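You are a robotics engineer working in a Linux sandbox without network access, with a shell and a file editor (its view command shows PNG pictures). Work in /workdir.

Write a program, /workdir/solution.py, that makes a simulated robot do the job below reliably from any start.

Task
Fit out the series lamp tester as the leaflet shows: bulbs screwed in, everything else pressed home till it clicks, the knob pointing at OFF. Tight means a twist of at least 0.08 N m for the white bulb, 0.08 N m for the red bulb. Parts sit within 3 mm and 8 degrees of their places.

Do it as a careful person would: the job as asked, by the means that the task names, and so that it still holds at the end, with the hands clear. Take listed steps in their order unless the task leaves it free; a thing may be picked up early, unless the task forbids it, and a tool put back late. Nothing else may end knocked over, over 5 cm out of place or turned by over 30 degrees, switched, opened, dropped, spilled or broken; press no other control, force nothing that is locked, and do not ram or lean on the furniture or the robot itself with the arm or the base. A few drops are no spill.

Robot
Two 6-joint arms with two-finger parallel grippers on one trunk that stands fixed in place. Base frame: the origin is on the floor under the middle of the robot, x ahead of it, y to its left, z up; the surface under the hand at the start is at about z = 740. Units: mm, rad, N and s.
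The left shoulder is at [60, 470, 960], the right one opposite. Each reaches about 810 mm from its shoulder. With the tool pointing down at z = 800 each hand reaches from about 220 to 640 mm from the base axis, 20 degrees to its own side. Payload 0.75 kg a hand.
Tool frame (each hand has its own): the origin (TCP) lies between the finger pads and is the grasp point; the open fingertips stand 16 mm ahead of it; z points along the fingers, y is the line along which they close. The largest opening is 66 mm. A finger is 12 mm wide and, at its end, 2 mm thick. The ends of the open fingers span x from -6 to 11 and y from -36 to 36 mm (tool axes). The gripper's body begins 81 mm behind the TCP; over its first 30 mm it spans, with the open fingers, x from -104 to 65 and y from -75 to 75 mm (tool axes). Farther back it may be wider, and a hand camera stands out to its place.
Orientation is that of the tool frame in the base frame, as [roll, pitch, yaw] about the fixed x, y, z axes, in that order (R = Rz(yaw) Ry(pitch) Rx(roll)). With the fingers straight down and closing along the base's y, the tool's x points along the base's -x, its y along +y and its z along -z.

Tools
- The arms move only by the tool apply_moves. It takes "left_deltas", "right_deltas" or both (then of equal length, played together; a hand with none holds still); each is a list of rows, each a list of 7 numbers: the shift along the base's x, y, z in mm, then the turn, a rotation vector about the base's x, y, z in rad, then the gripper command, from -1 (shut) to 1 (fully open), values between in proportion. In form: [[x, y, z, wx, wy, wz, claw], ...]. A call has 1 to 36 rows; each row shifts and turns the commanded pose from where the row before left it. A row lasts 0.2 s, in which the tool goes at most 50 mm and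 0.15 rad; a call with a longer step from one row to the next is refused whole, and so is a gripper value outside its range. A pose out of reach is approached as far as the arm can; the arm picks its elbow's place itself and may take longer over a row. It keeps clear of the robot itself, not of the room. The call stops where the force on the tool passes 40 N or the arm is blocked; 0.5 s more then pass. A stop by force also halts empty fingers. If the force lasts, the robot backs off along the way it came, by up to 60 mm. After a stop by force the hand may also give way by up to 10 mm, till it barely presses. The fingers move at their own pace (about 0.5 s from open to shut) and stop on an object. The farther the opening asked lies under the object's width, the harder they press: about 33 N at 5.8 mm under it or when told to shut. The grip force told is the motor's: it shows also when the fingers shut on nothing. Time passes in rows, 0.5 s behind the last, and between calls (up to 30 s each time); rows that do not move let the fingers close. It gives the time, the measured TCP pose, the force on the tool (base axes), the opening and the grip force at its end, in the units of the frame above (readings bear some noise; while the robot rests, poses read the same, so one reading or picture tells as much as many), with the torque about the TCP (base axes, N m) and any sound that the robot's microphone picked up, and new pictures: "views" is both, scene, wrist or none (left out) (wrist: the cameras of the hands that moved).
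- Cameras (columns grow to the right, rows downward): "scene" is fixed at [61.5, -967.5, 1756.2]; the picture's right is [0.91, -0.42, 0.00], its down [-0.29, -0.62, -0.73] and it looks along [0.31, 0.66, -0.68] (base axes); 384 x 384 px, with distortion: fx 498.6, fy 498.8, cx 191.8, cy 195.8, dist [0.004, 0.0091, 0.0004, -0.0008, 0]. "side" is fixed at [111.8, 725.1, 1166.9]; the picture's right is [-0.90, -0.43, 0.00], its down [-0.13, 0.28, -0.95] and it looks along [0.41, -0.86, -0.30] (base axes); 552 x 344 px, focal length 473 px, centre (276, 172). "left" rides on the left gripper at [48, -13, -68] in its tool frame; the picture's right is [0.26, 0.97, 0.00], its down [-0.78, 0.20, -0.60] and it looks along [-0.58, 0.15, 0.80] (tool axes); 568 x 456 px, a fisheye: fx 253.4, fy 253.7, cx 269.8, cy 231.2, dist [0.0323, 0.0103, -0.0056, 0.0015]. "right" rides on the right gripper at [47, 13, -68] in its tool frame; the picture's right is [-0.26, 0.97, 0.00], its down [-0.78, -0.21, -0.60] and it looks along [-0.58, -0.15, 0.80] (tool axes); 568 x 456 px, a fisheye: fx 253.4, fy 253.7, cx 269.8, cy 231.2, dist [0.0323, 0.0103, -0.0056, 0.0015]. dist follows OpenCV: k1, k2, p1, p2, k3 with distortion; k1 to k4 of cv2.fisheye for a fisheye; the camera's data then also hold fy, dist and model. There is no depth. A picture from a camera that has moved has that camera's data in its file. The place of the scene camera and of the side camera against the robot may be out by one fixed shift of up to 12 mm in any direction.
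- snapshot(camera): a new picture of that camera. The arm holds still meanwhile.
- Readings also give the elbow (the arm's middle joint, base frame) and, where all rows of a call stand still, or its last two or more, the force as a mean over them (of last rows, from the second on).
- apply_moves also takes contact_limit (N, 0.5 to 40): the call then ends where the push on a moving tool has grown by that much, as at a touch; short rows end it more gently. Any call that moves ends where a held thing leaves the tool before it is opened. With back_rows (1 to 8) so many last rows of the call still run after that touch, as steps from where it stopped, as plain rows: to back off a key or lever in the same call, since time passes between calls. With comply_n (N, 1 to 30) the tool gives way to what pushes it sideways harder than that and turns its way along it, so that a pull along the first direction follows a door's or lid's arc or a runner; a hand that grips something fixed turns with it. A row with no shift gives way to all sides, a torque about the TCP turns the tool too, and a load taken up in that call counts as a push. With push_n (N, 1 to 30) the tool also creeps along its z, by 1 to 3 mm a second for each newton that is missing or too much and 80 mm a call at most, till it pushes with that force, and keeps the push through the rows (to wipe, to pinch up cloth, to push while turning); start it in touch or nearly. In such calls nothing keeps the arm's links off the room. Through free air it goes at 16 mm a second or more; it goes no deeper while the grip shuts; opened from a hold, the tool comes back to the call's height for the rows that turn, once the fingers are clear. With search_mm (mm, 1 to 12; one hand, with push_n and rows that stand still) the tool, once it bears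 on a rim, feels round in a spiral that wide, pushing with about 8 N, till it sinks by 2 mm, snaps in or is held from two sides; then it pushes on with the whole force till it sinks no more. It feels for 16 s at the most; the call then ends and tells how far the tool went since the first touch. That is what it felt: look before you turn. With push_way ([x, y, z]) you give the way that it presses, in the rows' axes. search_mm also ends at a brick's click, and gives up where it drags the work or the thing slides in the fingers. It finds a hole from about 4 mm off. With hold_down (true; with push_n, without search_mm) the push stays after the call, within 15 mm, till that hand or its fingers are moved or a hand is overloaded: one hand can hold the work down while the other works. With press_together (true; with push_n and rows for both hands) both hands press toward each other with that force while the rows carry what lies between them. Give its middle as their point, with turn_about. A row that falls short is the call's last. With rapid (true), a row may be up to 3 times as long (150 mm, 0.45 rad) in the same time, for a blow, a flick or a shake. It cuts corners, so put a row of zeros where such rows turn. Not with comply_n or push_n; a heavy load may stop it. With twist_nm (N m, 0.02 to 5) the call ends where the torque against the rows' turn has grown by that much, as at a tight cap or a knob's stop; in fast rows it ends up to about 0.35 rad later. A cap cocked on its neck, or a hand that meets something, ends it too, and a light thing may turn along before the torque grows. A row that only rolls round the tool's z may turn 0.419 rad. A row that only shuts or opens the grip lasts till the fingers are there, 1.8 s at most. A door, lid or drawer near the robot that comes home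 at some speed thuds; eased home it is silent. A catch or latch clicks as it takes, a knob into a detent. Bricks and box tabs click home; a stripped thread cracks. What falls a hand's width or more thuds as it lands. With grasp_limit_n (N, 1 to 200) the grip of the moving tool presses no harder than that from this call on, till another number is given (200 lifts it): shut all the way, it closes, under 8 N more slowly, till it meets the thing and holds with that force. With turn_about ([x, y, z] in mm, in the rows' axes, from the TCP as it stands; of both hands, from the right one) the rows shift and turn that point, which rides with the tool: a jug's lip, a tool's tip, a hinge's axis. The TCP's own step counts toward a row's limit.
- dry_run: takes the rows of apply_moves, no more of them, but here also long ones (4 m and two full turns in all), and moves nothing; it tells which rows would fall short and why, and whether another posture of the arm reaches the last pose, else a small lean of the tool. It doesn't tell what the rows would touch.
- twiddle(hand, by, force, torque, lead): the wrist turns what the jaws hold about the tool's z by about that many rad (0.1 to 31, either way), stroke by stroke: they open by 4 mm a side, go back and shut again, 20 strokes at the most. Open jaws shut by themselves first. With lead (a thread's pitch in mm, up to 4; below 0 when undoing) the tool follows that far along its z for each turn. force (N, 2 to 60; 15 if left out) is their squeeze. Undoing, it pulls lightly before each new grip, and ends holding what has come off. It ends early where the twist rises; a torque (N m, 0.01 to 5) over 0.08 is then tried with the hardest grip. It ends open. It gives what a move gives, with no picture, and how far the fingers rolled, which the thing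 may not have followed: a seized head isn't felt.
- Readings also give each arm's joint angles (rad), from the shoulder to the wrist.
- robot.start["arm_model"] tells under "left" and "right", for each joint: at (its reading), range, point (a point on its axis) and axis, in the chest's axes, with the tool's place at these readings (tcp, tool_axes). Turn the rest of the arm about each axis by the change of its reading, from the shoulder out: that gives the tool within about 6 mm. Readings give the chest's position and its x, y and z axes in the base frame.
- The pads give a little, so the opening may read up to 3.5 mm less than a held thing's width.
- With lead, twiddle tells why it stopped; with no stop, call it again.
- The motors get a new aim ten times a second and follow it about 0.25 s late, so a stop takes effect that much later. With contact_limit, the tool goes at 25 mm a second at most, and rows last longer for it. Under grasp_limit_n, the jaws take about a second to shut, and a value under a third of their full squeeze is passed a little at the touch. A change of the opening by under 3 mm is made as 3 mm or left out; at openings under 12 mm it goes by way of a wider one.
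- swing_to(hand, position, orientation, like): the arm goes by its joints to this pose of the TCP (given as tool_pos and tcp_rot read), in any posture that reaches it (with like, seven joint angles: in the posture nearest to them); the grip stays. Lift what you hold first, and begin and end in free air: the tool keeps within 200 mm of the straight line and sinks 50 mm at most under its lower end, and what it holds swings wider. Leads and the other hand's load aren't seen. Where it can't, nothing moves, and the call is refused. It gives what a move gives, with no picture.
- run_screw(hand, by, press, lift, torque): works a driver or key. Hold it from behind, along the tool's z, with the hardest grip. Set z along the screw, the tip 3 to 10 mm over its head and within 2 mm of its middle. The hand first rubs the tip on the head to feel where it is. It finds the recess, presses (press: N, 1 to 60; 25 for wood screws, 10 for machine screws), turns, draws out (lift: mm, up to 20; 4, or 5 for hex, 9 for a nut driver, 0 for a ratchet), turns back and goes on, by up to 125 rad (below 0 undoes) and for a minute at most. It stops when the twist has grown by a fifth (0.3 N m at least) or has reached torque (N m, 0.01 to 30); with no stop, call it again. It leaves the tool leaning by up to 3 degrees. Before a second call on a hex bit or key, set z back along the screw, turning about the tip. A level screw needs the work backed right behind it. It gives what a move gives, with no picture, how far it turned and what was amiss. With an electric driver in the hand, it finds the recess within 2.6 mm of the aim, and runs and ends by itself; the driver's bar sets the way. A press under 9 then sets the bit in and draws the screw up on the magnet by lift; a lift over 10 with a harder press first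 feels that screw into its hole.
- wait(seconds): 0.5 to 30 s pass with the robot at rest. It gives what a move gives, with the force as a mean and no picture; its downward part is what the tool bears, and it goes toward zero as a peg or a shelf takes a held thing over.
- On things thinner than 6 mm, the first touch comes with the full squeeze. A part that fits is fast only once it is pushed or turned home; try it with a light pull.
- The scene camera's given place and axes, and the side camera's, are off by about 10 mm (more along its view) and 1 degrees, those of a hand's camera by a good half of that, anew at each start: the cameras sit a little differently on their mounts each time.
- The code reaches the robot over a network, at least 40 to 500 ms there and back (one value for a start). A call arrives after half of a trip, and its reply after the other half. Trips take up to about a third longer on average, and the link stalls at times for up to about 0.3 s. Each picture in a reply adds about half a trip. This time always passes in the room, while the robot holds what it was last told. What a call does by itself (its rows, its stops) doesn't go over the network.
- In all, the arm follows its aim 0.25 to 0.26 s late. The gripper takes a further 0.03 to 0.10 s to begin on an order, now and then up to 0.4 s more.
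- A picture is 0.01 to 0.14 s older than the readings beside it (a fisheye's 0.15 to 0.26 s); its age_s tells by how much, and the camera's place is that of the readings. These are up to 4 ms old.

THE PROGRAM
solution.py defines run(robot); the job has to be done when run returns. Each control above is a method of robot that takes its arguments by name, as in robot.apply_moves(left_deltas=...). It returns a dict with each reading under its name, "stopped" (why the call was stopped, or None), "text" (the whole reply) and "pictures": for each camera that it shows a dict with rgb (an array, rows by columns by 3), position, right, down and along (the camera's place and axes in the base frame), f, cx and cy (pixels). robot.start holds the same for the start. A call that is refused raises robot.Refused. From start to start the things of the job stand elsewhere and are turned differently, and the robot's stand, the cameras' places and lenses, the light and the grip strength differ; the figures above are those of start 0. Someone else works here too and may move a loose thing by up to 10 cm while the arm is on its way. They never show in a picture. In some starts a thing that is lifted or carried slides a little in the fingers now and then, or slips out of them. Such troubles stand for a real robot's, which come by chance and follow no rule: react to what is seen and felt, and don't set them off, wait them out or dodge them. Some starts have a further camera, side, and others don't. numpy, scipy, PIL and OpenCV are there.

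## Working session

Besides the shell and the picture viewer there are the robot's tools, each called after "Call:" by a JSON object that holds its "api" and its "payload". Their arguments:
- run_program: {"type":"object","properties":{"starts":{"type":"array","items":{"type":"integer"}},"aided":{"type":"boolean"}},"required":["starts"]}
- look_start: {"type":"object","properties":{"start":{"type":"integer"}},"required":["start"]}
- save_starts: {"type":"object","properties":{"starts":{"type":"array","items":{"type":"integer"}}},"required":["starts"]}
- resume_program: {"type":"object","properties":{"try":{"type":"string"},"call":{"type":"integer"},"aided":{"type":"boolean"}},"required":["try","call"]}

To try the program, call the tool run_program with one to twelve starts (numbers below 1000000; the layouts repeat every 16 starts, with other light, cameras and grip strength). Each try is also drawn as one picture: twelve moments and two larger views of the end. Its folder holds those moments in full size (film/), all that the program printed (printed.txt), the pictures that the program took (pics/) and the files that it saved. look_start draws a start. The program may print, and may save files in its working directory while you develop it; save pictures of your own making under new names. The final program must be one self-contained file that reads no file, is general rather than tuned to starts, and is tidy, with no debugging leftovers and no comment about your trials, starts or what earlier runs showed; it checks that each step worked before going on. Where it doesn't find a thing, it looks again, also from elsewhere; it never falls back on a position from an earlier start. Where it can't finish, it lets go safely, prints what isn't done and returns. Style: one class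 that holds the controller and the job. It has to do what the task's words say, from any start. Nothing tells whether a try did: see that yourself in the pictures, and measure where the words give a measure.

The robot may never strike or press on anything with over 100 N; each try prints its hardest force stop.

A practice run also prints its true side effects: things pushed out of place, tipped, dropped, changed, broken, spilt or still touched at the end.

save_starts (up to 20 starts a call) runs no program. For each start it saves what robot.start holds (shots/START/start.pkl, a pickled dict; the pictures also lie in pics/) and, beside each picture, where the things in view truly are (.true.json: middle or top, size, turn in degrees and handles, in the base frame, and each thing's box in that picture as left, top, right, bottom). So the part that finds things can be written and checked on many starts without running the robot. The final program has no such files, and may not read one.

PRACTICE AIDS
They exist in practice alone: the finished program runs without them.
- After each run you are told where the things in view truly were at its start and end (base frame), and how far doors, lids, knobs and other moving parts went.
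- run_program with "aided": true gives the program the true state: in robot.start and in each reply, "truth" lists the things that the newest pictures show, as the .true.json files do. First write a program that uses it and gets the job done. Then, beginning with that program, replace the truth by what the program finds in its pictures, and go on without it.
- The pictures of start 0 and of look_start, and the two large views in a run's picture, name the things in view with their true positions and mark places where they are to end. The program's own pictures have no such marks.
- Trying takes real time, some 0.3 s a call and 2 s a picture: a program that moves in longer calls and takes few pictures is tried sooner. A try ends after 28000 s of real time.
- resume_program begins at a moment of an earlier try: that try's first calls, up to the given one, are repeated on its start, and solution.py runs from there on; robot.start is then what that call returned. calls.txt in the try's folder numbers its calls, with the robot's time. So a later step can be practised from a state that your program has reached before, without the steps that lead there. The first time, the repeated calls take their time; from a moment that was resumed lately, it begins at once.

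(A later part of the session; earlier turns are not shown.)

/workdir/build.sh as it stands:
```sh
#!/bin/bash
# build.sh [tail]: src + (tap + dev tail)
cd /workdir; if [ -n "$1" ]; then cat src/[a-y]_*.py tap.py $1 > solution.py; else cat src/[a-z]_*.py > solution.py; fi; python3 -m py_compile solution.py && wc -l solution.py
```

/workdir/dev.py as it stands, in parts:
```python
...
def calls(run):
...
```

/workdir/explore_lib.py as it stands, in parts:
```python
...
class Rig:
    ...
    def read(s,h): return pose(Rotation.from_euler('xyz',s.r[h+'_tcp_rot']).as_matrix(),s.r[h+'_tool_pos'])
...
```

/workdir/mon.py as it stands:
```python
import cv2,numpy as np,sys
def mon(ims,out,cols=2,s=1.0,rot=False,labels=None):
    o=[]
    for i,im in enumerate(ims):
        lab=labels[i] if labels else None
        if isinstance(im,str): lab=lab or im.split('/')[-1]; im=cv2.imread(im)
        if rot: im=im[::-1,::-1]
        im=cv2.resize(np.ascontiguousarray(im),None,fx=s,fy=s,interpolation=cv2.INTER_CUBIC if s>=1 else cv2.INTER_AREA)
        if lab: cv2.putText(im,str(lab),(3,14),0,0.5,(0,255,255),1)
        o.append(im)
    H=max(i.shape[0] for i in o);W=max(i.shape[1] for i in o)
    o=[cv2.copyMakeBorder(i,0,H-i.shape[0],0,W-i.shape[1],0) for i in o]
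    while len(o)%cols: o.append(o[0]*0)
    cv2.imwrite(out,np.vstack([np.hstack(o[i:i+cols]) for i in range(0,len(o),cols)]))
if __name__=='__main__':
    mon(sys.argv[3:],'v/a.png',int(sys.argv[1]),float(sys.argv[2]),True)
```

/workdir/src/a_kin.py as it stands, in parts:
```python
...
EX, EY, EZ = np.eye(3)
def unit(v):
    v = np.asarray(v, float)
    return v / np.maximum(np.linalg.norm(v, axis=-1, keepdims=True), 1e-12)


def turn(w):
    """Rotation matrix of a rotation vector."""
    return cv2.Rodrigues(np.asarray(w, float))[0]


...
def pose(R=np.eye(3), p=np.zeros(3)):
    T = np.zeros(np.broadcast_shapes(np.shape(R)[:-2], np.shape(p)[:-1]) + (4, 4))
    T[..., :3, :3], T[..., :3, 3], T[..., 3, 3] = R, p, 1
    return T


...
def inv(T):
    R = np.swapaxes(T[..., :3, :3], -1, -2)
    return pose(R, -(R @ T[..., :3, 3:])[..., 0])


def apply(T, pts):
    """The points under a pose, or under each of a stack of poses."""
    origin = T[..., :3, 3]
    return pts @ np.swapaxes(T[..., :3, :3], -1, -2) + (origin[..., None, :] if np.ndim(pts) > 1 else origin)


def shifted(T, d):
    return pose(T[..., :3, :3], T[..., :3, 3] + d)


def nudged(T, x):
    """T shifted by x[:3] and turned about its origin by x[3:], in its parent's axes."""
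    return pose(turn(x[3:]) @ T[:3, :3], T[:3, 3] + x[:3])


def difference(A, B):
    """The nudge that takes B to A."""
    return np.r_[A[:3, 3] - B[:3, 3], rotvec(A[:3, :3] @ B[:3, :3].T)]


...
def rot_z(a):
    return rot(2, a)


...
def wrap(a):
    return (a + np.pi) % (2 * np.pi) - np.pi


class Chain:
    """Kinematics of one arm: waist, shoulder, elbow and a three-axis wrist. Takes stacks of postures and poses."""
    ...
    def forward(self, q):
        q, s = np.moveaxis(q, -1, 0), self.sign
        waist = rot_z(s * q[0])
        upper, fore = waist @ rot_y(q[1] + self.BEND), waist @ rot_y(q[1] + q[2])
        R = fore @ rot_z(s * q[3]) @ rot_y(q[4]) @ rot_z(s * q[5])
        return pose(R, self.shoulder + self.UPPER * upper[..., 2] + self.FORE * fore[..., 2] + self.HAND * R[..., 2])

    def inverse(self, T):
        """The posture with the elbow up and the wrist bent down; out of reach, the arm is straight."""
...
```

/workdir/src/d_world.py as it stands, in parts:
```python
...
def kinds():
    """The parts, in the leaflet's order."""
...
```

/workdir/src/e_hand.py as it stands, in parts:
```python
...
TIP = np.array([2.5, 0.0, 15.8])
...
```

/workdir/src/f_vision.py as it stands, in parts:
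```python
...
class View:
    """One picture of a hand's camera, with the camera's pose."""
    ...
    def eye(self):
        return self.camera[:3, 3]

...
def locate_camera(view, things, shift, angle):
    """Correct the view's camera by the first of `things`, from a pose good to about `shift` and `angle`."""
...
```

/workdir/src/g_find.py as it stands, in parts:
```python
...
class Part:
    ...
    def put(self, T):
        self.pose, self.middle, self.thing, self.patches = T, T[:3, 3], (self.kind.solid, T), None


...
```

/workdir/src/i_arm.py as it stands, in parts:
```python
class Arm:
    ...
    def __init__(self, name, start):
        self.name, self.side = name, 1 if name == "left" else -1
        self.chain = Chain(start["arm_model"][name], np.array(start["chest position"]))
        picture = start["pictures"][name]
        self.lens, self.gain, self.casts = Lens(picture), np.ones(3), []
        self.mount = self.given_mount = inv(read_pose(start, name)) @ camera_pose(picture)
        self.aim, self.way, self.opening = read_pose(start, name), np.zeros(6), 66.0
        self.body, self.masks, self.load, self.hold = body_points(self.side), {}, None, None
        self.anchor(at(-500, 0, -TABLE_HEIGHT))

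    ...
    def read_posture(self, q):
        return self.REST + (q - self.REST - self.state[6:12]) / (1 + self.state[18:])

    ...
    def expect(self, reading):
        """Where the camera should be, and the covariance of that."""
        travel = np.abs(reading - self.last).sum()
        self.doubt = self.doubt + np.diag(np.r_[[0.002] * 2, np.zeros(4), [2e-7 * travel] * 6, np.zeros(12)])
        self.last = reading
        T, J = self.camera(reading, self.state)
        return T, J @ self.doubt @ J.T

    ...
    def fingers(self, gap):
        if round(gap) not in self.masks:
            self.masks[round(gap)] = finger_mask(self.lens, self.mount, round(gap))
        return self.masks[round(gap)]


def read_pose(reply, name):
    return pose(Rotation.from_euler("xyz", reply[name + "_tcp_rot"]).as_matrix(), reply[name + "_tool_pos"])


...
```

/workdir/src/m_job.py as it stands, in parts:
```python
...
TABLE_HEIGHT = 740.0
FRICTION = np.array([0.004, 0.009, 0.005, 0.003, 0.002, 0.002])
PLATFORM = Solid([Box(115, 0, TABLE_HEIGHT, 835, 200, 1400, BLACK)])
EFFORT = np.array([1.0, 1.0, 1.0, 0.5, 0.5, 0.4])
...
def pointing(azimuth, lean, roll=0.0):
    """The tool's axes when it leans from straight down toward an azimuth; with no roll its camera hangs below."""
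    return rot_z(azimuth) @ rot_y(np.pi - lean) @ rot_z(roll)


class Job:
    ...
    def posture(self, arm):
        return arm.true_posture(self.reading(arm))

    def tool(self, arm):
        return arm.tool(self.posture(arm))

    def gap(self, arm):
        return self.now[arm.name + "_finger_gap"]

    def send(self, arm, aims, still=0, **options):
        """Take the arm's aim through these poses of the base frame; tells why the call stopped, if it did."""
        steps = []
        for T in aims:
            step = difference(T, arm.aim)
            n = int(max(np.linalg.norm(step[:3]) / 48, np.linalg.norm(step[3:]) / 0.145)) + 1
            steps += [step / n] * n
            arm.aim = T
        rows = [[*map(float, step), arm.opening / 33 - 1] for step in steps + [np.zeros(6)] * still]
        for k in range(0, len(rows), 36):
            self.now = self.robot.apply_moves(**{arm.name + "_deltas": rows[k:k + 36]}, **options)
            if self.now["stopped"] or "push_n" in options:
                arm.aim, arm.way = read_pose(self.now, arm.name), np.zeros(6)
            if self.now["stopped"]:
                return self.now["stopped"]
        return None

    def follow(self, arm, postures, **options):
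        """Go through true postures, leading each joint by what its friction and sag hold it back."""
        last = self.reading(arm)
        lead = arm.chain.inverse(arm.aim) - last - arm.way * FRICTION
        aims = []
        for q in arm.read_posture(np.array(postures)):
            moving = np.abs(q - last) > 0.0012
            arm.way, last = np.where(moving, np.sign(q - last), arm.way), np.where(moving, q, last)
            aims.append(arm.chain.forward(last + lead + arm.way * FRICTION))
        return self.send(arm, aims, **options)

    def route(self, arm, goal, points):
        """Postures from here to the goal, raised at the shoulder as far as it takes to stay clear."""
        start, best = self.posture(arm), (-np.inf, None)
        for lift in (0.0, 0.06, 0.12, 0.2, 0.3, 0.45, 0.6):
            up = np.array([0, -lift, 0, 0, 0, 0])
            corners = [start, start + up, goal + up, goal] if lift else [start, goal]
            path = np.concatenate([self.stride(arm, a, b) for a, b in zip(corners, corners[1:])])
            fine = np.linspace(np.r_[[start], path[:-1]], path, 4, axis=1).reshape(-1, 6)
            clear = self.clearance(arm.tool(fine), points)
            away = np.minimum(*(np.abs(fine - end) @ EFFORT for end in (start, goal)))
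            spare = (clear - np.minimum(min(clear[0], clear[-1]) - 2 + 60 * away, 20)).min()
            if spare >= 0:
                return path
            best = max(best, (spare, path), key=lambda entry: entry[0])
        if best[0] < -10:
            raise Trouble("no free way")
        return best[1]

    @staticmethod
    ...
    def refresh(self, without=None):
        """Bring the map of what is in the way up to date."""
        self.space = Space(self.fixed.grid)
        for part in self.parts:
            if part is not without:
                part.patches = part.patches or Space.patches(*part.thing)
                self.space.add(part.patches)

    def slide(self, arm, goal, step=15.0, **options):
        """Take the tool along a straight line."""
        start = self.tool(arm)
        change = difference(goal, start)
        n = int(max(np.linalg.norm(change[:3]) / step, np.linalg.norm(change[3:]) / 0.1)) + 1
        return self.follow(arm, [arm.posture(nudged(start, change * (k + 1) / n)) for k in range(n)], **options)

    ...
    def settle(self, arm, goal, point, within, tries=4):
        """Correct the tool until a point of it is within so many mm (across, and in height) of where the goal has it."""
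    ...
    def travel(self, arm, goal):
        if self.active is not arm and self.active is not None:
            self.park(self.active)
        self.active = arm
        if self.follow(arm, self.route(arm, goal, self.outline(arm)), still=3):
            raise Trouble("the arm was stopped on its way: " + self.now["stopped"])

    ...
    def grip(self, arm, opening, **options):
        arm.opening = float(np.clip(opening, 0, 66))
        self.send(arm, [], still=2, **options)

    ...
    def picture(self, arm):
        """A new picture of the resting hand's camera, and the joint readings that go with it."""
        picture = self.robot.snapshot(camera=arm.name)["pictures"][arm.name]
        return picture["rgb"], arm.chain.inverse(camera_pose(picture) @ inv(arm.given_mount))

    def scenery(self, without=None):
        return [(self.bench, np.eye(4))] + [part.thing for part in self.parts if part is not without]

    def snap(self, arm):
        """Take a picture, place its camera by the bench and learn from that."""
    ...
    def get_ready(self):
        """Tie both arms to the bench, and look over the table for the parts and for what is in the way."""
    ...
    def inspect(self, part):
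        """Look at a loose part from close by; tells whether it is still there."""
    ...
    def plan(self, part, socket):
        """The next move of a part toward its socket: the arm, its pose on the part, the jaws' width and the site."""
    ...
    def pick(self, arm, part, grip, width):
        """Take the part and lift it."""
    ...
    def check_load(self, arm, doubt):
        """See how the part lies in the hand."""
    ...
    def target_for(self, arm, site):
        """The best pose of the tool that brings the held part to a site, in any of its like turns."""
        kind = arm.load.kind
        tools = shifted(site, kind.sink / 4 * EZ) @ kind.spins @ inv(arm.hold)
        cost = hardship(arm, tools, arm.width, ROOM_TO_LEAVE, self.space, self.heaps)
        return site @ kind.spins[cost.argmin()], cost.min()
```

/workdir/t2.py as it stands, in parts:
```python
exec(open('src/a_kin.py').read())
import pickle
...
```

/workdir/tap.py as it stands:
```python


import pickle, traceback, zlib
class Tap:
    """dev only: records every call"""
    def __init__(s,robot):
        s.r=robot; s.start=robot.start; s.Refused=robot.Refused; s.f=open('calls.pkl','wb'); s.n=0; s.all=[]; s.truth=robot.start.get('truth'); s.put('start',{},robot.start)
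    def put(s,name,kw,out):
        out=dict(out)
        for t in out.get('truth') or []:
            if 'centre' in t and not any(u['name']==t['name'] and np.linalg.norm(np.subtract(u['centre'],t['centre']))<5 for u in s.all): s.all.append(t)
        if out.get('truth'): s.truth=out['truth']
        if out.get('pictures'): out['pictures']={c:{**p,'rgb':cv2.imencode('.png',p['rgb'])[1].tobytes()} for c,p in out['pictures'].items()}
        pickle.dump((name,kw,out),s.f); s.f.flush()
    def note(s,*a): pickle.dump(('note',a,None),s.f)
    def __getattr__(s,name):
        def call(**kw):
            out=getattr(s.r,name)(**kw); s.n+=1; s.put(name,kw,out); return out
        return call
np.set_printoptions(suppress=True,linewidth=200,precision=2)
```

```bash
cd /workdir; cat >> tap.py <<'E'
import resource, gzip
class _P(pickle.Pickler):
    def persistent_id(s,o):
        if isinstance(o,type) and globals().get(o.__name__) is o: return o.__name__
        if type(o).__name__ in('Tap','Replay'): return 'ROBOT'
class _U(pickle.Unpickler):
    def persistent_load(s,n): return None if n=='ROBOT' else globals()[n]
def checkpoint(job):
    now=job.now; job.now=None
    with gzip.open('state_%d.pkl'%job.robot.n,'wb',1) as f: _P(f).dump(job)
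    job.now=now; print('checkpoint',job.robot.n)
def restore(robot,run,n):
    with gzip.open('/workdir/runs/%s/state_%d.pkl'%(run,n),'rb') as f: job=_U(f).load()
    job.robot=Tap(robot); job.robot.n=n; job.now=robot.start; return job
def MB(): return 'MB %d cpu %.0f'%(resource.getrusage(0).ru_maxrss//1024,time.process_time())
E
cat > exp7.py <<'E'
def jac(arm,q):
    T=arm.chain.forward(q); return np.stack([difference(arm.chain.forward(q+1e-5*e),T)*1e5 for e in np.eye(6)],1)*np.array([1e-3]*3+[1]*3)[:,None]
def run(robot):
    job=Job(Tap(robot)); job.get_ready(); checkpoint(job); print(MB())
    arm=job.right; K0=np.array([100,170,145,30,40,20.]); rng=np.random.default_rng(0); log=[]
    for spot,az,lean,roll in (((-190,-150,0),0.6,5,0),((-5,-170,9),0.3,30,1.2)):
        job.grip(arm,0)
        R=pointing(az,np.radians(lean),roll); T=pose(R,np.array(spot)-R@TIP)
        if spot[2]: T=shifted(T,[0,-15,0])
        job.travel(arm,arm.posture(shifted(T,40*EZ))); job.snap(arm); job.slide(arm,shifted(T,4*EZ),still=2); job.slide(arm,shifted(T,-4*EZ),2,still=2)
        a0=arm.chain.inverse(arm.aim); q0=job.reading(arm); J=jac(arm,q0); tip=arm.chain.forward(q0)[:3,:3]@TIP*1e-3
        for k,F in enumerate([(0,0,-4),(0,0,-8),(0,0,-14),(0,0,-20),(0,0,-25),(4,0,-20),(-4,0,-20),(0,4,-20),(0,-4,-20),(0,0,-20),(0,0,-20),(0,0,-20),(0,0,-20),(0,0,-20),(0,0,-10),(0,0,-2)]):
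            w=np.r_[F,np.cross(tip,F)]; 
            if 9<k<14: w[3:]+=rng.normal(size=3)*.15
            a=a0+J.T@w/K0; b=arm.chain.inverse(arm.aim)
            s=job.send(arm,[arm.chain.forward(b+(a-b)*t) for t in (1/3,2/3,1)],still=4)
            r=job.now; q=job.reading(arm); ww=np.r_[r['right_mean force'],r['right_ft_torque']]
            cam=None
            if k in(0,2,4,5,6,7,8,14,15):
                rgb,reading=job.picture(arm); camera,_=arm.expect(reading); v=View(rgb,arm.lens,camera,arm.fingers(job.gap(arm)),arm.gain); info,f=locate_camera(v,job.scenery(),5,0.03); cam=(camera,v.camera,f,info)
            log.append((F,a,q,ww,jac(arm,q),cam)); print(F,s,(1e3*(a-q)).round(),ww,(apply(job.tool(arm),TIP)-apply(T,TIP)).round(1),'' if cam is None else (difference(cam[1],cam[0])*[1,1,1,1e3,1e3,1e3]).round(1))
            if s: break
        job.send(arm,[arm.chain.forward(a0)],still=1); job.slide(arm,shifted(T,50*EZ),still=2)
    pickle.dump(log,open('log.pkl','wb'))
E
./build.sh exp7.py
```

```text
1712 solution.py
```

Call:
{"api": "run_program", "payload": {"starts": [0], "aided": true}}

```text
start 0: the program ran to its end; ended at 204 s after 114 calls; force stops 1, the hardest at 42 N; side effects: none; picture: runs/012_start0/film.png
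truly, at the start (base frame, mm): white bulb middle [590.0, 219.0, 769.0], turned 25.0 degrees; red bulb middle [674.0, 241.0, 768.0], turned 176.0 degrees; china fuse carrier middle [670.0, -437.0, 757.0], turned -90.0 degrees; china fuse carrier middle [630.0, -365.0, 768.0], turned -90.0 degrees; yellow test capacitor middle [476.0, 186.0, 762.0], turned -76.0 degrees; blue test capacitor middle [415.0, 66.0, 760.0], turned 128.0 degrees; green test capacitor middle [389.0, 131.0, 757.0], turned 4.0 degrees; black shorting link middle [625.0, -310.0, 768.0], turned 12.0 degrees; black shorting link middle [444.0, -431.0, 753.0], turned -1.0 degrees; black shorting link middle [598.0, -407.0, 755.0], turned 175.0 degrees; regulator knob middle [501.0, -359.0, 758.0], turned -144.0 degrees; orange neon lens middle [526.0, -438.0, 748.0], turned 96.0 degrees; series lamp tester middle [560.0, -65.0, 782.0], turned -90.0 degrees; tester job board middle [560.0, -65.0, 753.0], turned -90.0 degrees
truly, at the end (base frame, mm): white bulb middle [589.0, 219.0, 769.0], turned 25.0 degrees; red bulb middle [674.0, 241.0, 768.0], turned 176.0 degrees; china fuse carrier middle [669.0, -437.0, 757.0], turned -90.0 degrees; china fuse carrier middle [630.0, -365.0, 768.0], turned -90.0 degrees; yellow test capacitor middle [476.0, 185.0, 762.0], turned -76.0 degrees; blue test capacitor middle [414.0, 66.0, 760.0], turned 127.0 degrees; green test capacitor middle [389.0, 131.0, 757.0], turned 4.0 degrees; black shorting link middle [625.0, -310.0, 768.0], turned 12.0 degrees; black shorting link middle [443.0, -431.0, 753.0], turned 0.0 degrees; black shorting link middle [597.0, -407.0, 755.0], turned 175.0 degrees; regulator knob middle [501.0, -359.0, 758.0], turned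 -144.0 degrees; orange neon lens middle [526.0, -438.0, 748.0], turned 96.0 degrees; series lamp tester middle [560.0, -65.0, 782.0], turned -90.0 degrees; tester job board middle [560.0, -65.0, 753.0], turned -90.0 degrees; blue work t-shirt middle [527.0, -562.0, 784.0], its own corners (two of the hem, then the upper outer ends) [[434.0, -570.0, 743.0], [537.0, -544.0, 742.0], [446.0, -687.0, 752.0], [459.0, -503.0, 741.0]], the middle of its top edge [636.0, -593.0, 744.0], 12% lying open; tester leaflet middle [836.0, 9.0, 873.0], turned -91.0 degrees
]
(0, 0, -8) None [ 13.  48. -16. -25.  -5.  30.] [-3.27 -4.35 24.11 -0.25  0.25  0.11] [ 1.6 -0.6 -0.9] 
(0, 0, -14) None [ 13.  62.  -7. -25.  -1.  29.] [-2.77 -3.6  29.91 -0.19  0.24  0.06] [ 1.6 -0.7 -1. ] [-1.7  1.5 -0.6 -0.1 -4.2 -7. ]
(0, 0, -20) stopped in row 5 (right hand): the force on the tool passed its limit at 42 N (the readings are from after the stop); the commanded pose is now the measured one [  6.  76.   2. -23.   2.  26.] [ 0.3  -2.47 37.94 -0.06  0.13  0.06] [ 0.2  1.3 -0.8] 
(0, 0, -4) None [ -12.   16.   19.  113.  -16. -120.] [-3.77 -1.14 12.36  0.15 -0.01  0.04] [2.5 1.  0.5] [-0.1  0.1  0.3  0.4  2.5 -0.3]
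(0, 0, -8) None [ -11.   27.   31.  102.  -11. -112.] [-2.2   0.03 16.49  0.23 -0.08 -0.01] [2.6 0.7 0.1] 
(0, 0, -14) None [ -12.   46.   43.  118.    6. -126.] [ 2.28  2.05 22.47  0.16  0.06 -0.01] [ 2.5  0.6 -0.3] [-0.4  0.2  0.8  0.4  2.4 -0.6]
(0, 0, -20) None [-10.  64.  58.  80.  20. -98.] [ 5.87  3.72 28.14  0.43 -0.32 -0.06] [ 2.3  0.7 -0.7] 
(0, 0, -25) None [-10.  80.  70.  82.  31. -93.] [10.23  5.81 33.33  0.3  -0.17 -0.05] [ 2.3  0.7 -0.8] [-0.1  0.4  0.9 -0.2  2.3 -0.6]
(4, 0, -20) None [ -20.   59.   50.   92.    2. -104.] [-1.13  2.1  28.47  0.2   0.1  -0.03] [ 2.5  0.6 -0.8] [-0.4  0.4  0.9  0.1  1.9 -0.8]
(-4, 0, -20) None [ -1.  68.  71.  83.  28. -92.] [ 7.77  3.97 33.32  0.37 -0.25 -0.06] [ 2.3  0.7 -0.8] [-0.   0.2  1.  -0.1  2.4 -1. ]
(0, 4, -20) None [   7.   62.   56.  106.   -2. -113.] [ 2.4  -0.52 30.15  0.24 -0.1  -0.04] [ 2.2  0.7 -0.7] [-0.1  0.4  0.7  0.   2.2 -0.4]
(0, -4, -20) None [-30.  66.  66.  74.  25. -92.] [ 6.31  6.91 31.4   0.36 -0.22 -0.05] [ 2.2  0.4 -0.8] [-0.1  0.4  0.9 -0.   1.8 -0.8]
(0, 0, -20) None [ -12.   64.   61.   95.   11. -104.] [ 3.69  2.66 30.11  0.39 -0.25  0.02] [ 2.1  0.6 -0.7] 
(0, 0, -20) None [-10.  64.  61.  82.  10. -94.] [ 4.72  3.81 30.9   0.16  0.06 -0.08] [ 2.2  0.5 -0.7] 
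(0, 0, -20) None [ -9.  64.  60.  72.  11. -83.] [ 4.34  3.96 30.78  0.21  0.02 -0.06] [ 2.1  0.5 -0.7] 
(0, 0, -20) None [-10.  64.  61.  69.  14. -72.] [ 4.55  3.02 31.2   0.3  -0.13  0.03] [ 2.   0.5 -0.8] 
(0, 0, -20) None [ -9.  64.  61.  62.  14. -77.] [ 2.22  2.63 30.91  0.42 -0.18 -0.03] [ 2.   0.5 -0.8] 
(0, 0, -10) None [ -13.   33.   37.  105.  -11. -113.] [-2.63 -0.23 22.14  0.14  0.    0.07] [ 2.3  0.8 -0.2] [-0.2  0.4  0.8  0.8  2.4 -0.7]
(0, 0, -2) None [ -11.    9.   19.   94.  -26. -105.] [-3.89 -1.    9.83  0.02  0.1   0.02] [2.8 1.  0.4] [ 0.1  0.5  0.4  1.3  2.8 -0.2]
```

```bash
cd /workdir; head -30 runs/012_start0/printed.txt | cut -c1-250; cat > t32.py <<'E'
from dev import *
L=pickle.load(open('runs/012_start0/log.pkl','rb'))
for F,a,q,w,J,cam in L: print(F,q,(1e3*(a-q)).round(),(-J.T@w))
D=np.array([a-q for F,a,q,w,J,cam in L[4:]]); Tq=np.array([-J.T@w for F,a,q,w,J,cam in L[4:]])
for j in range(6): print(j,np.polyfit(D[:,j],Tq[:,j],1),np.corrcoef(D[:,j],Tq[:,j])[0,1])
E
python3 t32.py
```

```text
checkpoint 69
MB 280 cpu 17
(0, 0, -4) None [ 15.  38. -20. -33. -11.  40.] [-4.72 -4.83 16.39 -0.11  0.14  0.07] [ 1.6 -0.6 -0.8] [-1.1  0.7 -1.8  1.6 -7.7 -4.7]
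(0, 0, -8) None [ 13.  48. -16. -25.  -5.  30.] [-3.27 -4.35 24.11 -0.25  0.25  0.11] [ 1.6 -0.6 -0.9] 
(0, 0, -14) None [ 13.  62.  -7. -25.  -1.  29.] [-2.77 -3.6  29.91 -0.19  0.24  0.06] [ 1.6 -0.7 -1. ] [-1.7  1.5 -0.6 -0.1 -4.2 -7. ]
(0, 0, -20) stopped in row 5 (right hand): the force on the tool passed its limit at 42 N (the readings are from after the stop); the commanded pose is now the measured one [  6.  76.   2. -23.   2.  26.] [ 0.3  -2.47 37.94 -0.06  0.13  0.06] [ 0.2  
(0, 0, -4) None [ -12.   16.   19.  113.  -16. -120.] [-3.77 -1.14 12.36  0.15 -0.01  0.04] [2.5 1.  0.5] [-0.1  0.1  0.3  0.4  2.5 -0.3]
(0, 0, -8) None [ -11.   27.   31.  102.  -11. -112.] [-2.2   0.03 16.49  0.23 -0.08 -0.01] [2.6 0.7 0.1] 
(0, 0, -14) None [ -12.   46.   43.  118.    6. -126.] [ 2.28  2.05 22.47  0.16  0.06 -0.01] [ 2.5  0.6 -0.3] [-0.4  0.2  0.8  0.4  2.4 -0.6]
(0, 0, -20) None [-10.  64.  58.  80.  20. -98.] [ 5.87  3.72 28.14  0.43 -0.32 -0.06] [ 2.3  0.7 -0.7] 
(0, 0, -25) None [-10.  80.  70.  82.  31. -93.] [10.23  5.81 33.33  0.3  -0.17 -0.05] [ 2.3  0.7 -0.8] [-0.1  0.4  0.9 -0.2  2.3 -0.6]
(4, 0, -20) None [ -20.   59.   50.   92.    2. -104.] [-1.13  2.1  28.47  0.2   0.1  -0.03] [ 2.5  0.6 -0.8] [-0.4  0.4  0.9  0.1  1.9 -0.8]
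(-4, 0, -20) None [ -1.  68.  71.  83.  28. -92.] [ 7.77  3.97 33.32  0.37 -0.25 -0.06] [ 2.3  0.7 -0.8] [-0.   0.2  1.  -0.1  2.4 -1. ]
(0, 4, -20) None [   7.   62.   56.  106.   -2. -113.] [ 2.4  -0.52 30.15  0.24 -0.1  -0.04] [ 2.2  0.7 -0.7] [-0.1  0.4  0.7  0.   2.2 -0.4]
(0, -4, -20) None [-30.  66.  66.  74.  25. -92.] [ 6.31  6.91 31.4   0.36 -0.22 -0.05] [ 2.2  0.4 -0.8] [-0.1  0.4  0.9 -0.   1.8 -0.8]
(0, 0, -20) None [ -12.   64.   61.   95.   11. -104.] [ 3.69  2.66 30.11  0.39 -0.25  0.02] [ 2.1  0.6 -0.7] 
(0, 0, -20) None [-10.  64.  61.  82.  10. -94.] [ 4.72  3.81 30.9   0.16  0.06 -0.08] [ 2.2  0.5 -0.7] 
(0, 0, -20) None [ -9.  64.  60.  72.  11. -83.] [ 4.34  3.96 30.78  0.21  0.02 -0.06] [ 2.1  0.5 -0.7] 
(0, 0, -20) None [-10.  64.  61.  69.  14. -72.] [ 4.55  3.02 31.2   0.3  -0.13  0.03] [ 2.   0.5 -0.8] 
(0, 0, -20) None [ -9.  64.  61.  62.  14. -77.] [ 2.22  2.63 30.91  0.42 -0.18 -0.03] [ 2.   0.5 -0.8] 
(0, 0, -10) None [ -13.   33.   37.  105.  -11. -113.] [-2.63 -0.23 22.14  0.14  0.    0.07] [ 2.3  0.8 -0.2] [-0.2  0.4  0.8  0.8  2.4 -0.7]
(0, 0, -2) None [ -11.    9.   19.   94.  -26. -105.] [-3.89 -1.    9.83  0.02  0.1   0.02] [2.8 1.  0.4] [ 0.1  0.5  0.4  1.3  2.8 -0.2]
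(0, 0, -4) [0.68 0.5  1.99 0.02 0.53 0.05] [ 15.  38. -20. -33. -11.  40.] [ 0.23  5.07  0.28  0.12 -1.11  0.07]
(0, 0, -8) [0.68 0.5  1.99 0.01 0.53 0.06] [ 13.  48. -16. -25.  -5.  30.] [ 0.41  8.3   2.32  0.23 -0.81  0.11]
(0, 0, -14) [0.68 0.5  1.99 0.01 0.53 0.06] [ 13.  62.  -7. -25.  -1.  29.] [ 0.35 10.85  3.94  0.13 -0.45  0.06]
(0, 0, -20) [0.69 0.5  1.99 0.01 0.53 0.06] [  6.  76.   2. -23.   2.  26.] [ 0.78 14.89  7.12  0.22  0.52  0.05]
(0, 0, -4) [ 0.43  0.66  1.76 -0.32  0.18  1.63] [ -12.   16.   19.  113.  -16. -120.] [-0.29  5.94  2.31 -0.01  0.7  -0.04]
(0, 0, -8) [ 0.43  0.66  1.75 -0.31  0.19  1.62] [ -11.   27.   31.  102.  -11. -112.] [-0.47  8.61  4.41 -0.05  1.52 -0.11]
(0, 0, -14) [ 0.43  0.66  1.76 -0.33  0.19  1.63] [ -12.   46.   43.  118.    6. -126.] [-0.51 12.6   8.    0.05  2.74 -0.1 ]
(0, 0, -20) [ 0.43  0.66  1.75 -0.29  0.19  1.61] [-10.  64.  58.  80.  20. -98.] [-0.51 16.86 11.74  0.01  4.43 -0.21]
(0, 0, -25) [ 0.43  0.66  1.75 -0.29  0.19  1.6 ] [-10.  80.  70.  82.  31. -93.] [-0.62 20.38 15.03  0.13  5.54 -0.16]
(4, 0, -20) [ 0.43  0.66  1.75 -0.3   0.19  1.61] [ -20.   59.   50.   92.    2. -104.] [-1.24 15.2   8.59 -0.04  2.89 -0.14]
(-4, 0, -20) [ 0.43  0.66  1.75 -0.29  0.19  1.6 ] [ -1.  68.  71.  83.  28. -92.] [-0.23 19.9  13.94  0.1   5.1  -0.19]
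(0, 4, -20) [ 0.43  0.66  1.75 -0.31  0.2   1.62] [   7.   62.   56.  106.   -2. -113.] [ 0.81 16.7  10.13  0.17  3.33 -0.14]
(0, -4, -20) [ 0.43  0.66  1.75 -0.28  0.2   1.6 ] [-30.  66.  66.  74.  25. -92.] [-2.   18.81 13.28 -0.03  5.04 -0.18]
(0, 0, -20) [ 0.43  0.66  1.75 -0.3   0.2   1.61] [ -12.   64.   61.   95.   11. -104.] [-0.54 17.36 11.3   0.09  4.11 -0.13]
(0, 0, -20) [ 0.43  0.66  1.75 -0.29  0.2   1.6 ] [-10.  64.  61.  82.  10. -94.] [-0.78 17.68 11.72  0.05  4.07 -0.16]
(0, 0, -20) [ 0.43  0.66  1.75 -0.28  0.2   1.59] [ -9.  64.  60.  72.  11. -83.] [-0.96 17.62 11.63  0.02  4.11 -0.16]
(0, 0, -20) [ 0.43  0.66  1.75 -0.27  0.2   1.59] [-10.  64.  61.  69.  14. -72.] [-0.54 17.97 11.85  0.1   4.27 -0.1 ]
(0, 0, -20) [ 0.43  0.66  1.75 -0.27  0.2   1.58] [ -9.  64.  61.  62.  14. -77.] [-0.79 17.47 10.96 -0.04  3.98 -0.2 ]
(0, 0, -10) [ 0.43  0.66  1.75 -0.31  0.19  1.62] [ -13.   33.   37.  105.  -11. -113.] [-0.52 11.43  5.82  0.09  1.87 -0.01]
(0, 0, -2) [ 0.43  0.66  1.75 -0.31  0.19  1.61] [ -11.    9.   19.   94.  -26. -105.] [-0.36  4.42  1.36 -0.01  0.29 -0.01]
0 [67.39  0.13] 0.9087082011408688
1 [235.96   2.42] 0.9890381860551106
2 [242.01  -2.92] 0.9917009121819808
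3 [ 0.5  -0.01] 0.12155467342060976
4 [94.32  2.75] 0.9750718045584387
5 [-2.24 -0.35] -0.532371090005499
```

```bash
cd /workdir; cat > t33.py <<'E'
from dev import *
from scipy.optimize import least_squares
def jac(ch,q):
    T=ch.forward(q); return np.stack([difference(ch.forward(q+1e-5*e),T)*1e5 for e in np.eye(6)],1)*np.array([1e-3]*3+[1]*3)[:,None]
def data(run,h,stop):
    C=[c for c in calls(run) if c[0]!='note']; s=C[0][2]; ch=Chain(s['arm_model'][h],np.array(s['chest position'])); aim=read_pose(s,h); D=[]
    for i,(n,kw,o) in enumerate(C[:stop]):
        if h+'_deltas' in kw:
            for r in kw[h+'_deltas']: aim=nudged(aim,np.array(r[:6]))
            if h+'_mean force' in o:
                q=ch.inverse(read_pose(o,h)); D.append((i,aim,q,np.r_[o[h+'_mean force'],o[h+'_ft_torque']],jac(ch,q),np.array(o[h+'_joint angles'])[Chain.JOINTS]))
    return ch,D
if __name__=='__main__':
  for run,h,stop in (('011_start0','right',89),('011_start0','left',189)):
    ch,D=data(run,h,stop); A=np.array([d[1] for d in D]); Q=np.array([d[2] for d in D]); TAU=np.array([-d[4].T@d[3] for d in D]); Qj=np.array([d[5] for d in D])
    K0=np.array([67,236,242,15,94,15.])
    def err(x):
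        T=pose(A[:,:3,:3]@turn(x[3:6]),A[:,:3,3]+x[:3]); return wrap(ch.inverse(T)-Q)-x[6:12]
    r=least_squares(lambda x:np.r_[((err(x)-TAU/K0)*1e3).ravel(),x[6:]*10],np.zeros(12),loss='soft_l1',x_scale=[1,1,1]+[1e-3]*9); print(h,len(D),r.x*([1]*3+[1e3]*9))
    E=err(r.x)*1e3
    print('q-qj',((Q-Qj)*1e3).mean(0),((Q-Qj)*1e3).std(0))
    for j in range(6): print(j,np.polyfit(E[:,j]/1e3,TAU[:,j],1),np.corrcoef(E[:,j],TAU[:,j])[0,1].round(2),E[:,j].std().round(1),TAU[:,j].std().round(2),(E[:,j]-TAU[:,j]/K0[j]*1e3).std().round(1))
    for d,e,t in list(zip(D,E,TAU))[-22:]: print(d[0],e.round(),(t/K0*1e3).round())
E
python3 t33.py
```

```text
right 32 [ -0.61  -0.96   7.5  -14.68 -11.63   1.73  -2.48 -11.59  -7.92   1.14  -1.53   0.  ]
q-qj [ 0.07 -1.79  3.02 -0.94 -1.35  1.96] [0.74 0.76 1.49 3.03 1.55 3.06]
0 [23.61  0.  ] 0.36 4.5 0.29 5.0
1 [25.73  0.1 ] 0.51 12.6 0.63 11.5
2 [126.32  -0.05] 0.78 6.4 1.05 4.1
3 [ 4.7  -0.02] 0.29 6.7 0.11 8.3
4 [ 9.09 -0.05] 0.05 4.1 0.71 8.4
5 [ 1.81 -0.  ] 0.22 5.7 0.05 5.9
53 [ -2. -16.   4.   2.  -3.   5.] [-1. -2.  4.  5.  6.  4.]
55 [ -3.   7.   3. -16.   7.  12.] [-0.  3.  3. -9. -1. -2.]
57 [ -2. -10.   3.  -3.   7.   6.] [ 3. -0.  4. -6.  8.  3.]
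59 [ 8.  2. -3. -6. -3.  2.] [ 4. -1. -5. -7. -7.  2.]
61 [ 2.  7. -7. -9.  3.  7.] [  4.  -1.  -5. -11.  -8.  -3.]
63 [ -9. -10.   9.   6.  -2.  -0.] [0. 0. 5. 2. 7. 6.]
65 [ 4. 10. -9. -7.  3.  3.] [-1.  0. -3. -4. -4. -2.]
67 [  4.   7.  -8. -13.   2.  -4.] [  9.   1.  -4. -19.  -7.  -4.]
69 [-4. -6. -5.  2. -3.  3.] [-1. -3. -2.  2. -1.  4.]
70 [ 6. -1. -2.  1. -1. -0.] [ 1. -2. -6.  4. -9.  1.]
72 [-3. -0. -5. -3. -0.  4.] [ -2.  -3.  -6.  -5. -12.   5.]
74 [  5. -23.   9. -10.  -1.  -4.] [-6. -2.  5.  1. 10. -5.]
76 [-4.  4. -7. -7.  2.  6.] [  2.  -0.  -5. -10.  -9.   4.]
77 [-5.  5. -7. -6.  2.  2.] [  2.  -1.  -5. -10.  -9.   2.]
78 [-5.  1.  0. -8. -4.  3.] [  5.  -1.  -6.  -8. -10.   3.]
79 [ -5. -24.   9.  -4.   1.  -5.] [-7. -1.  5.  5. 11. -1.]
81 [ 1.  1. -1.  1.  7. -5.] [ 2.  3.  1.  3. -0. -0.]
83 [ 7. -2. 11. -5. -3.  7.] [ 1.  7.  5. 12.  3.  1.]
85 [ 5. -6.  4.  2. -9.  3.] [ 10.  -1.  -6.   2. -13.   3.]
86 [ -4. -27.   4.  -0.   2.  -4.] [-6.  0.  5.  4. 12.  2.]
87 [ -4. -31.  -4.  -7.   2.  -2.] [ -7.  -7.  -2. -14.   2.  -1.]
88 [ -4. -32.   6.  -7.   0.   5.] [-12.   0.   7.  -5.  16.  -2.]
left 31 [ -1.6   -1.93  10.74  18.05 -14.21   9.39   4.45 -18.37  -6.26  -2.6    3.05  -0.  ]
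q-qj [ 0.25 -0.98  2.17 -1.02 -0.45  1.71] [0.63 0.86 1.42 2.13 1.53 2.23]
0 [19.58  0.02] 0.25 3.8 0.3 5.1
1 [34.11 -0.09] 0.72 11.2 0.53 9.7
2 [89.   -0.02] 0.8 7.7 0.85 5.3
3 [-1.9  -0.02] -0.1 5.5 0.11 9.4
4 [-28.51  -0.08] -0.26 5.5 0.61 9.5
5 [2.28 0.01] 0.51 7.4 0.03 6.5
19 [ -2. -22.  -5.  -2. -10.  -4.] [-3. -6. -3.  2. -1. -3.]
21 [  3. -15.   1.  -8.  -4.   4.] [-3. -3.  3.  4.  4.  0.]
23 [ -1.  -8. -17.   0.   2. -11.] [ -3.  -4.  -2. -19.   1.  -2.]
25 [ -0. -16.  11.   6.  -9.  -4.] [ 4. -0.  6. -4. 10. -1.]
27 [ -2. -15.   9.  -1.  -2.   4.] [-0.  0.  5.  3.  9.  0.]
29 [  3.   9.   4.   0.   0. -15.] [ 0.  3.  2.  6.  0. -2.]
31 [ 4.  4. -3. -6. -6.  1.] [ 6.  0. -5. -4. -9. -1.]
33 [-3.  3. -2. -2. -5.  5.] [-1. -1. -4. -1. -6.  4.]
35 [-4. -4.  8.  2. -4.  2.] [-2.  0.  4. -2.  6.  4.]
170 [ 1.  4.  7.  2. -4.  2.] [-0.  2. -0.  3. -2.  3.]
172 [-5.  8.  8.  9.  1.  8.] [ 2.  3.  2. -4.  0.  1.]
174 [ 5. 10.  7. -5.  6.  2.] [ 0.  2.  1.  5. -1. -3.]
176 [ 8. 13. -5. -1. 13.  8.] [ 8.  2. -2. -5. -5.  4.]
177 [ 9. 10. -3. -1.  6.  9.] [  9.   1.  -4. -10.  -6.   3.]
178 [  7. -10.   7.  -1.   3.   2.] [-2. -2.  2.  9.  3.  1.]
179 [-1. 12. -5. -2. 10.  4.] [  2.   1.  -3. -13.  -5.   3.]
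180 [-1. 11. -3. -3.  9.  4.] [  4.   2.  -3. -13.  -6.   1.]
181 [  6. -14.   6.  -2.   4.  -6.] [-4. -4.  1.  2.  7. -1.]
183 [-4.  4. -2.  1.  1.  0.] [-1.  1. -1.  2. -3.  0.]
185 [-4.  3.  4. -2. -4.  2.] [-3.  3.  2. -7.  1. -1.]
187 [ 4.  1. -7. -3. -8.  6.] [ -1.  -2.  -6.  12. -11.   1.]
188 [  3. -18.  -6.   5.  -3.   0.] [-2. -4. -3.  7. -3.  1.]
```

```bash
cd /workdir; cat > t34.py <<'E'
from dev import *
from scipy.optimize import least_squares
def data(run,h,stop):
    C=[c for c in calls(run) if c[0]!='note']; s=C[0][2]; ch=Chain(s['arm_model'][h],np.array(s['chest position'])); aim=read_pose(s,h); D=[]; way=np.zeros(6); last=ch.inverse(aim); qp=last
    for i,(n,kw,o) in enumerate(C[:stop]):
        if h+'_deltas' in kw:
            run_=np.zeros(6)
            for r in kw[h+'_deltas']:
                aim=nudged(aim,np.array(r[:6])); a=ch.inverse(aim); d=wrap(a-last); last=a
                s=np.where(np.abs(d)>1e-5,np.sign(d),way); run_=np.where(s==way,run_+np.abs(d),np.abs(d)); way=s
            q=ch.inverse(read_pose(o,h))
            if h+'_mean force' in o: D.append((i,aim,q,way,run_,q-qp))
            qp=q
    return ch,D
for run,stop in (('011_start0',89),('010_start1',99),('010_start3',99),('010_start4',99),('010_start8',99),('010_start9',99)):
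  for h in('left','right'):
    ch,D=data(run,h,stop if h=='right' else 189); A,Q,W,RUN=(np.array([d[k] for d in D]) for k in (1,2,3,4))
    T=ch.forward(Q); sh=np.sin(Q[:,1]+ch.BEND); fo=np.sin(Q[:,1]+Q[:,2]); rad=unit((T[:,:3,3]-ch.shoulder)*[1,1,0]); ha=(T[:,:3,2]*rad).sum(1)
    g3=0.25*ha; g2=0.65*fo+g3; g1=1.1*sh+g2; G=np.c_[0*g1,g1,g2,0*g1,g3,0*g1]
    ok=RUN>0.05
    def res(x):
        Tt=pose(A[:,:3,:3]@turn(x[3:6]*1e-3),A[:,:3,3]+x[:3]); E=wrap(ch.inverse(Tt)-Q)*1e3
        return E-x[6:12]-x[12:18]*G-W*(x[18:24]+x[24:30]*np.abs(G))
    r=least_squares(lambda x:np.r_[res(x)[ok],x[6:12]*.3,x[12:18]*.05,x[24:30]*.05],np.zeros(30),loss='soft_l1',f_scale=2); x=r.x; R=res(x)
    print(run,h,len(D),'off',x[:6].round(),'c',x[6:12].round(),'sag',x[[13,14,16]].round(1),'f',x[18:24].round(1),'h',x[[25,26,28]].round(1),'sd',np.array([R[ok[:,j],j].std() for j in range(6)]).round(1),'g1',g1.min().round(1),g1.max().round(1))
E
python3 t34.py
```

```text
011_start0 left 31 off [ -0.  -1.  11.  19. -14.   6.] c [ 2. -6. -2. -3.  3. -0.] sag [-10.8 -12.4 -30. ] f [ 1.9  0.8 10.4  2.3  2.3  4.2] h [  8.6  -6.3 -22.4] sd [2.  2.3 4.4 4.2 3.1 4.7] g1 0.5 1.8
011_start0 right 32 off [ -1.  -1.   7. -15. -12.   1.] c [-1.  1.  2. -1. -2.  0.] sag [-15.6 -11.7  11.4] f [3.4 8.  3.3 5.6 1.7 2.7] h [ 3.4  4.  11.2] sd [2.7 2.6 3.7 6.7 3.6 5.1] g1 0.5 1.7
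010_start1 left 28 off [  1.  -1.   7.  14. -17.   0.] c [-0.  0. -8. -2.  0. -0.] sag [-14.6  -2.6 -22.1] f [ 4.2  8.9  9.4  5.3 -0.5  3.7] h [ 1.9 -0.4 11.3] sd [1.9 1.4 3.1 6.1 3.2 5.4] g1 0.6 1.6
010_start1 right 22 off [  1.   2.  10. -18. -16.  -1.] c [ 1.  2.  8. -3.  0. -0.] sag [-17.2 -27.5  13.3] f [3.8 5.4 6.  4.6 0.9 4.1] h [ 5.6  7.  11.3] sd [2.6 1.8 2.3 4.8 2.7 3.7] g1 0.6 1.7
010_start3 left 28 off [  2.  -2.   7.  15. -15.  -1.] c [ 0. 10.  4. -1.  1. -0.] sag [-18.6 -27.6 -14.8] f [ 2.5  4.1 -9.6  3.3  1.9  7.6] h [ 7.2 26.2  7.7] sd [3.4 2.8 5.  4.4 3.5 4.9] g1 0.6 1.6
010_start3 right 23 off [  3.  -2.   7.  11. -16.  -1.] c [-0.  6. -0. -2. -1. -0.] sag [-18.4 -17.3   3.3] f [3.1 1.4 9.2 2.6 3.3 3.3] h [  8.7  -2.  -23.8] sd [2.7 1.6 3.1 4.2 3.5 3.6] g1 0.6 1.7
010_start4 left 28 off [ -0.  -0.   8.  16. -13.   1.] c [ 2. -1. -4.  1.  2. -0.] sag [-13.8 -10.2 -17. ] f [ 3.4  3.5 -1.9  2.7  0.5  6.4] h [ 6.7 14.9  9.7] sd [3.3 3.3 7.8 3.9 4.5 3.4] g1 0.6 1.6
010_start4 right 23 off [ -0.   0.  11. -18. -18.  -1.] c [ 1. -4.  1.  0.  4.  0.] sag [-14.4 -18.1  -6.6] f [ 2.4  4.9  2.1  2.4 -3.5  4.6] h [ 6.9 15.3 65.1] sd [3.3 2.7 4.6 4.1 4.3 6.1] g1 0.6 1.7
010_start8 left 28 off [  0.  -0.  12.  21. -15.  -0.] c [-2.  2.  2.  0.  2. -0.] sag [-16.5 -18.5 -17.3] f [ 2.5  4.5 10.9  4.4  2.   4.9] h [ 5.9 -4.4  2.1] sd [2.2 2.8 5.9 3.4 4.  2.8] g1 0.6 1.8
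010_start8 right 23 off [  1.   1.   7. -15. -15.  -0.] c [ 0.  1. -4.  1.  2.  0.] sag [-13.9 -16.7 -25.9] f [ 1.3  2.5 -0.5  2.4 -2.7  3.8] h [ 8.  16.4 44.5] sd [2.9 1.8 3.7 4.1 3.3 3.4] g1 0.6 1.6
010_start9 left 28 off [  1.  -1.  11.  19. -13.  -1.] c [-1. -2.  0.  1.  3. -0.] sag [-15.1 -12.6 -14.4] f [ 1.3 -0.5 -1.1  2.5 -0.3  5.1] h [10.1 15.6 30.9] sd [1.8 2.5 4.2 3.4 2.6 3.4] g1 0.6 1.8
010_start9 right 22 off [  1.   2.   9. -10. -22.  -1.] c [ 2. -1.  1.  2.  3. -0.] sag [-13.5 -21.  -23.2] f [ 2.3  4.  -6.3  2.2  4.1  4.6] h [  6.4  21.1 -22.8] sd [1.9 2.6 4.2 4.1 3.4 2.9] g1 0.6 1.7
```

```bash
cd /workdir; python3 - <<'E'
import re
s=open('src/m_job.py').read()
s=s.replace('''FRICTION = np.array([0.004, 0.009, 0.005, 0.003, 0.002, 0.002])
''','''STIFFNESS = np.array([67.0, 236.0, 242.0, 90.0, 94.0, 40.0])
''')
a=s.index('            if self.now["stopped"] or "push_n" in options:'); b=s.index('    def route(')
s=s[:a]+'''            if self.now["stopped"]:
                arm.aim, arm.way, arm.lead = read_pose(self.now, arm.name), np.zeros(6), np.zeros(6)
                return self.now["stopped"]
        return None

    def follow(self, arm, postures, **options):
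        """Go through true postures in free air, leading each joint by what its friction and sag hold it back."""
        last = self.reading(arm)
        lead = arm.chain.inverse(arm.aim) - last - arm.chain.lag(last, arm.way)
        aims = []
        for q in arm.read_posture(np.array(postures)):
            moving = np.abs(q - last) > 0.0012
            arm.way, last = np.where(moving, np.sign(q - last), arm.way), np.where(moving, q, last)
            aims.append(arm.chain.forward(last + lead + arm.chain.lag(last, arm.way)))
        return self.send(arm, aims, **options)

    def brace(self, arm):
        """Note, in free air, how the aim leads the joints; `bear` goes by that."""
        q = self.reading(arm)
        arm.lead = arm.chain.inverse(arm.aim) - q - arm.chain.lag(q, arm.way)

    def bear(self, arm, tools, point, forces, **options):
        """Go through poses of the tool, with the soft joints aimed so far on that a point of it presses straight down."""
        aims = []
        for tool, force in zip(tools, forces):
            q = arm.posture(tool)
            levers = (apply(tool, point) - apply(arm.tool(q + 1e-4 * np.eye(6)), point))[:, 2] * 10
            arm.way = np.array([0, np.sign(force), 0, 0, 0, 0])
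            q = arm.read_posture(q)
            aims.append(arm.chain.forward(q + arm.lead + arm.chain.lag(q, arm.way) + force * levers / STIFFNESS))
        return self.send(arm, aims, **options)

'''+s[b:]
open('src/m_job.py','w').write(s)
s=open('src/a_kin.py').read()
s=s.rstrip('\n')+'''

    def lag(self, q, way):
        """How far a joint's aim is ahead of it when it has last moved that way: by its sag and by its friction."""
        elbow = 0.65 * np.sin(q[1] + q[2]) + 0.25 * self.forward(q)[:3, 2] @ rot_z(self.sign * q[0]) @ EX
        loads = np.array([0, 1.1 * np.sin(q[1] + self.BEND) + elbow, elbow, 0, 0, 0])
        return way * (np.array([0.003, 0.003, 0.002, 0.003, 0.002, 0.003]) + 0.0065 * np.abs(loads)) - 0.015 * loads
'''
open('src/a_kin.py','w').write(s)
s=open('src/i_arm.py').read()
s=s.replace("self.aim, self.way, self.opening = read_pose(start, name), np.zeros(6), 66.0","self.aim, self.way, self.lead, self.opening = read_pose(start, name), np.zeros(6), np.zeros(6), 66.0")
open('src/i_arm.py','w').write(s)
E
cat > exp8.py <<'E'
def show(job,arm,tag,site=None):
    r=job.now; h=arm.name; s=''
    if site is not None:
        T=job.tool(arm)@arm.hold; f=np.array([0,0,arm.load.kind.foot]); s='foot %s rot %s'%((apply(T,f)-apply(site,f)).round(1),np.degrees(difference(T,site)[3:]).round(1))
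    print(tag,'#%d'%job.robot.n,s,'F',np.round(r.get(h+'_mean force',r[h+'_contact_force']),1),'gap',job.gap(arm),(r['stopped'] or '')[:70],r.get('heard',''))
def run(robot):
    job=restore(robot,'012_start0',69); rng=np.random.default_rng(0)
    for name,k in (('fuse',0),('link',0)):
      try:
        kind=job.kinds[name]; print('==',name)
        part=max([p for p in job.parts if p.kind is kind],key=lambda p:p.pose[2,2]) if name=='fuse' else [p for p in job.parts if p.kind is kind and abs(p.middle[0]-38)<10][0]; print(job.inspect(part))
        arm,grip,width,site=job.plan(part,kind.sockets[k]); print(arm.name,width,grip[:3,2:].T,site is None)
        if site is not None: continue
        job.pick(arm,part,grip,width); site,c=job.target_for(arm,kind.sockets[k])
        tool=lambda h,d=(0,0):shifted(site,(*d,kind.sink+h))@inv(arm.hold)
        job.travel(arm,arm.posture(tool(25))); job.check_load(arm,1); foot=apply(arm.hold,np.array([0,0,kind.foot])); print('q',job.posture(arm))
        job.slide(arm,tool(5),still=3); job.check_load(arm,1); show(job,arm,'above',site); checkpoint(job)
        for d in [(0,0),(0,0),(1,0),(-1,0),(0,1),(0,-1),(2,0),(-2,0),(0,2),(0,-2),(0,0)]:
            print('--',d)
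            for i in range(3):
                if job.settle(arm,tool(3,d),foot,(.5,2),1): break
                show(job,arm,'  settle',site)
            job.brace(arm)
            job.bear(arm,[tool(1.5,d),tool(0,d),tool(-1,d)],foot,[.01,.01,.01],still=2); show(job,arm,'  touch',site)
            job.bear(arm,[tool(-2,d),tool(-3,d)],foot,[2,4],still=3); show(job,arm,'  push',site)
            here=job.tool(arm); job.bear(arm,[here,shifted(here,3*EZ),tool(2,d),tool(4,d)],foot,[0,-.01,-.01,-.01],still=2); show(job,arm,'  up',site)
        job.check_load(arm,1)
        for i in range(3):
            if job.settle(arm,tool(3),foot,(.5,2),1): break
        job.brace(arm); job.bear(arm,[tool(1.5),tool(0),tool(-1),tool(-2),tool(-3)],foot,[.01,.01,.01,2,4],still=3); show(job,arm,'push',site)
        for F in (8,12,16):
            job.bear(arm,[tool(-8)],foot,[F],still=3); show(job,arm,'push %d'%F,site)
        job.bear(arm,[job.tool(arm)]*2,foot,[6,0],still=2); show(job,arm,'relax',site); job.check_load(arm,1)
        job.grip(arm,width+8); show(job,arm,'open',site); arm.load=None; job.slide(arm,shifted(job.tool(arm),50*EZ),still=3); part.put(site); job.refresh(); v=job.snap(arm); checkpoint(job)
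      except Trouble as e: print('trouble',e)
    print(MB())
E
./build.sh exp8.py; grep -n "^ *6[789]\|^ *7[01]" runs/012_start0/calls.txt | cut -c1-150
```

```text
1745 solution.py
67:67 120.1 s apply_moves
68:68 120.2 s snapshot
69:69 127.4 s apply_moves
70:70 138.8 s apply_moves
71:71 142.8 s apply_moves
```

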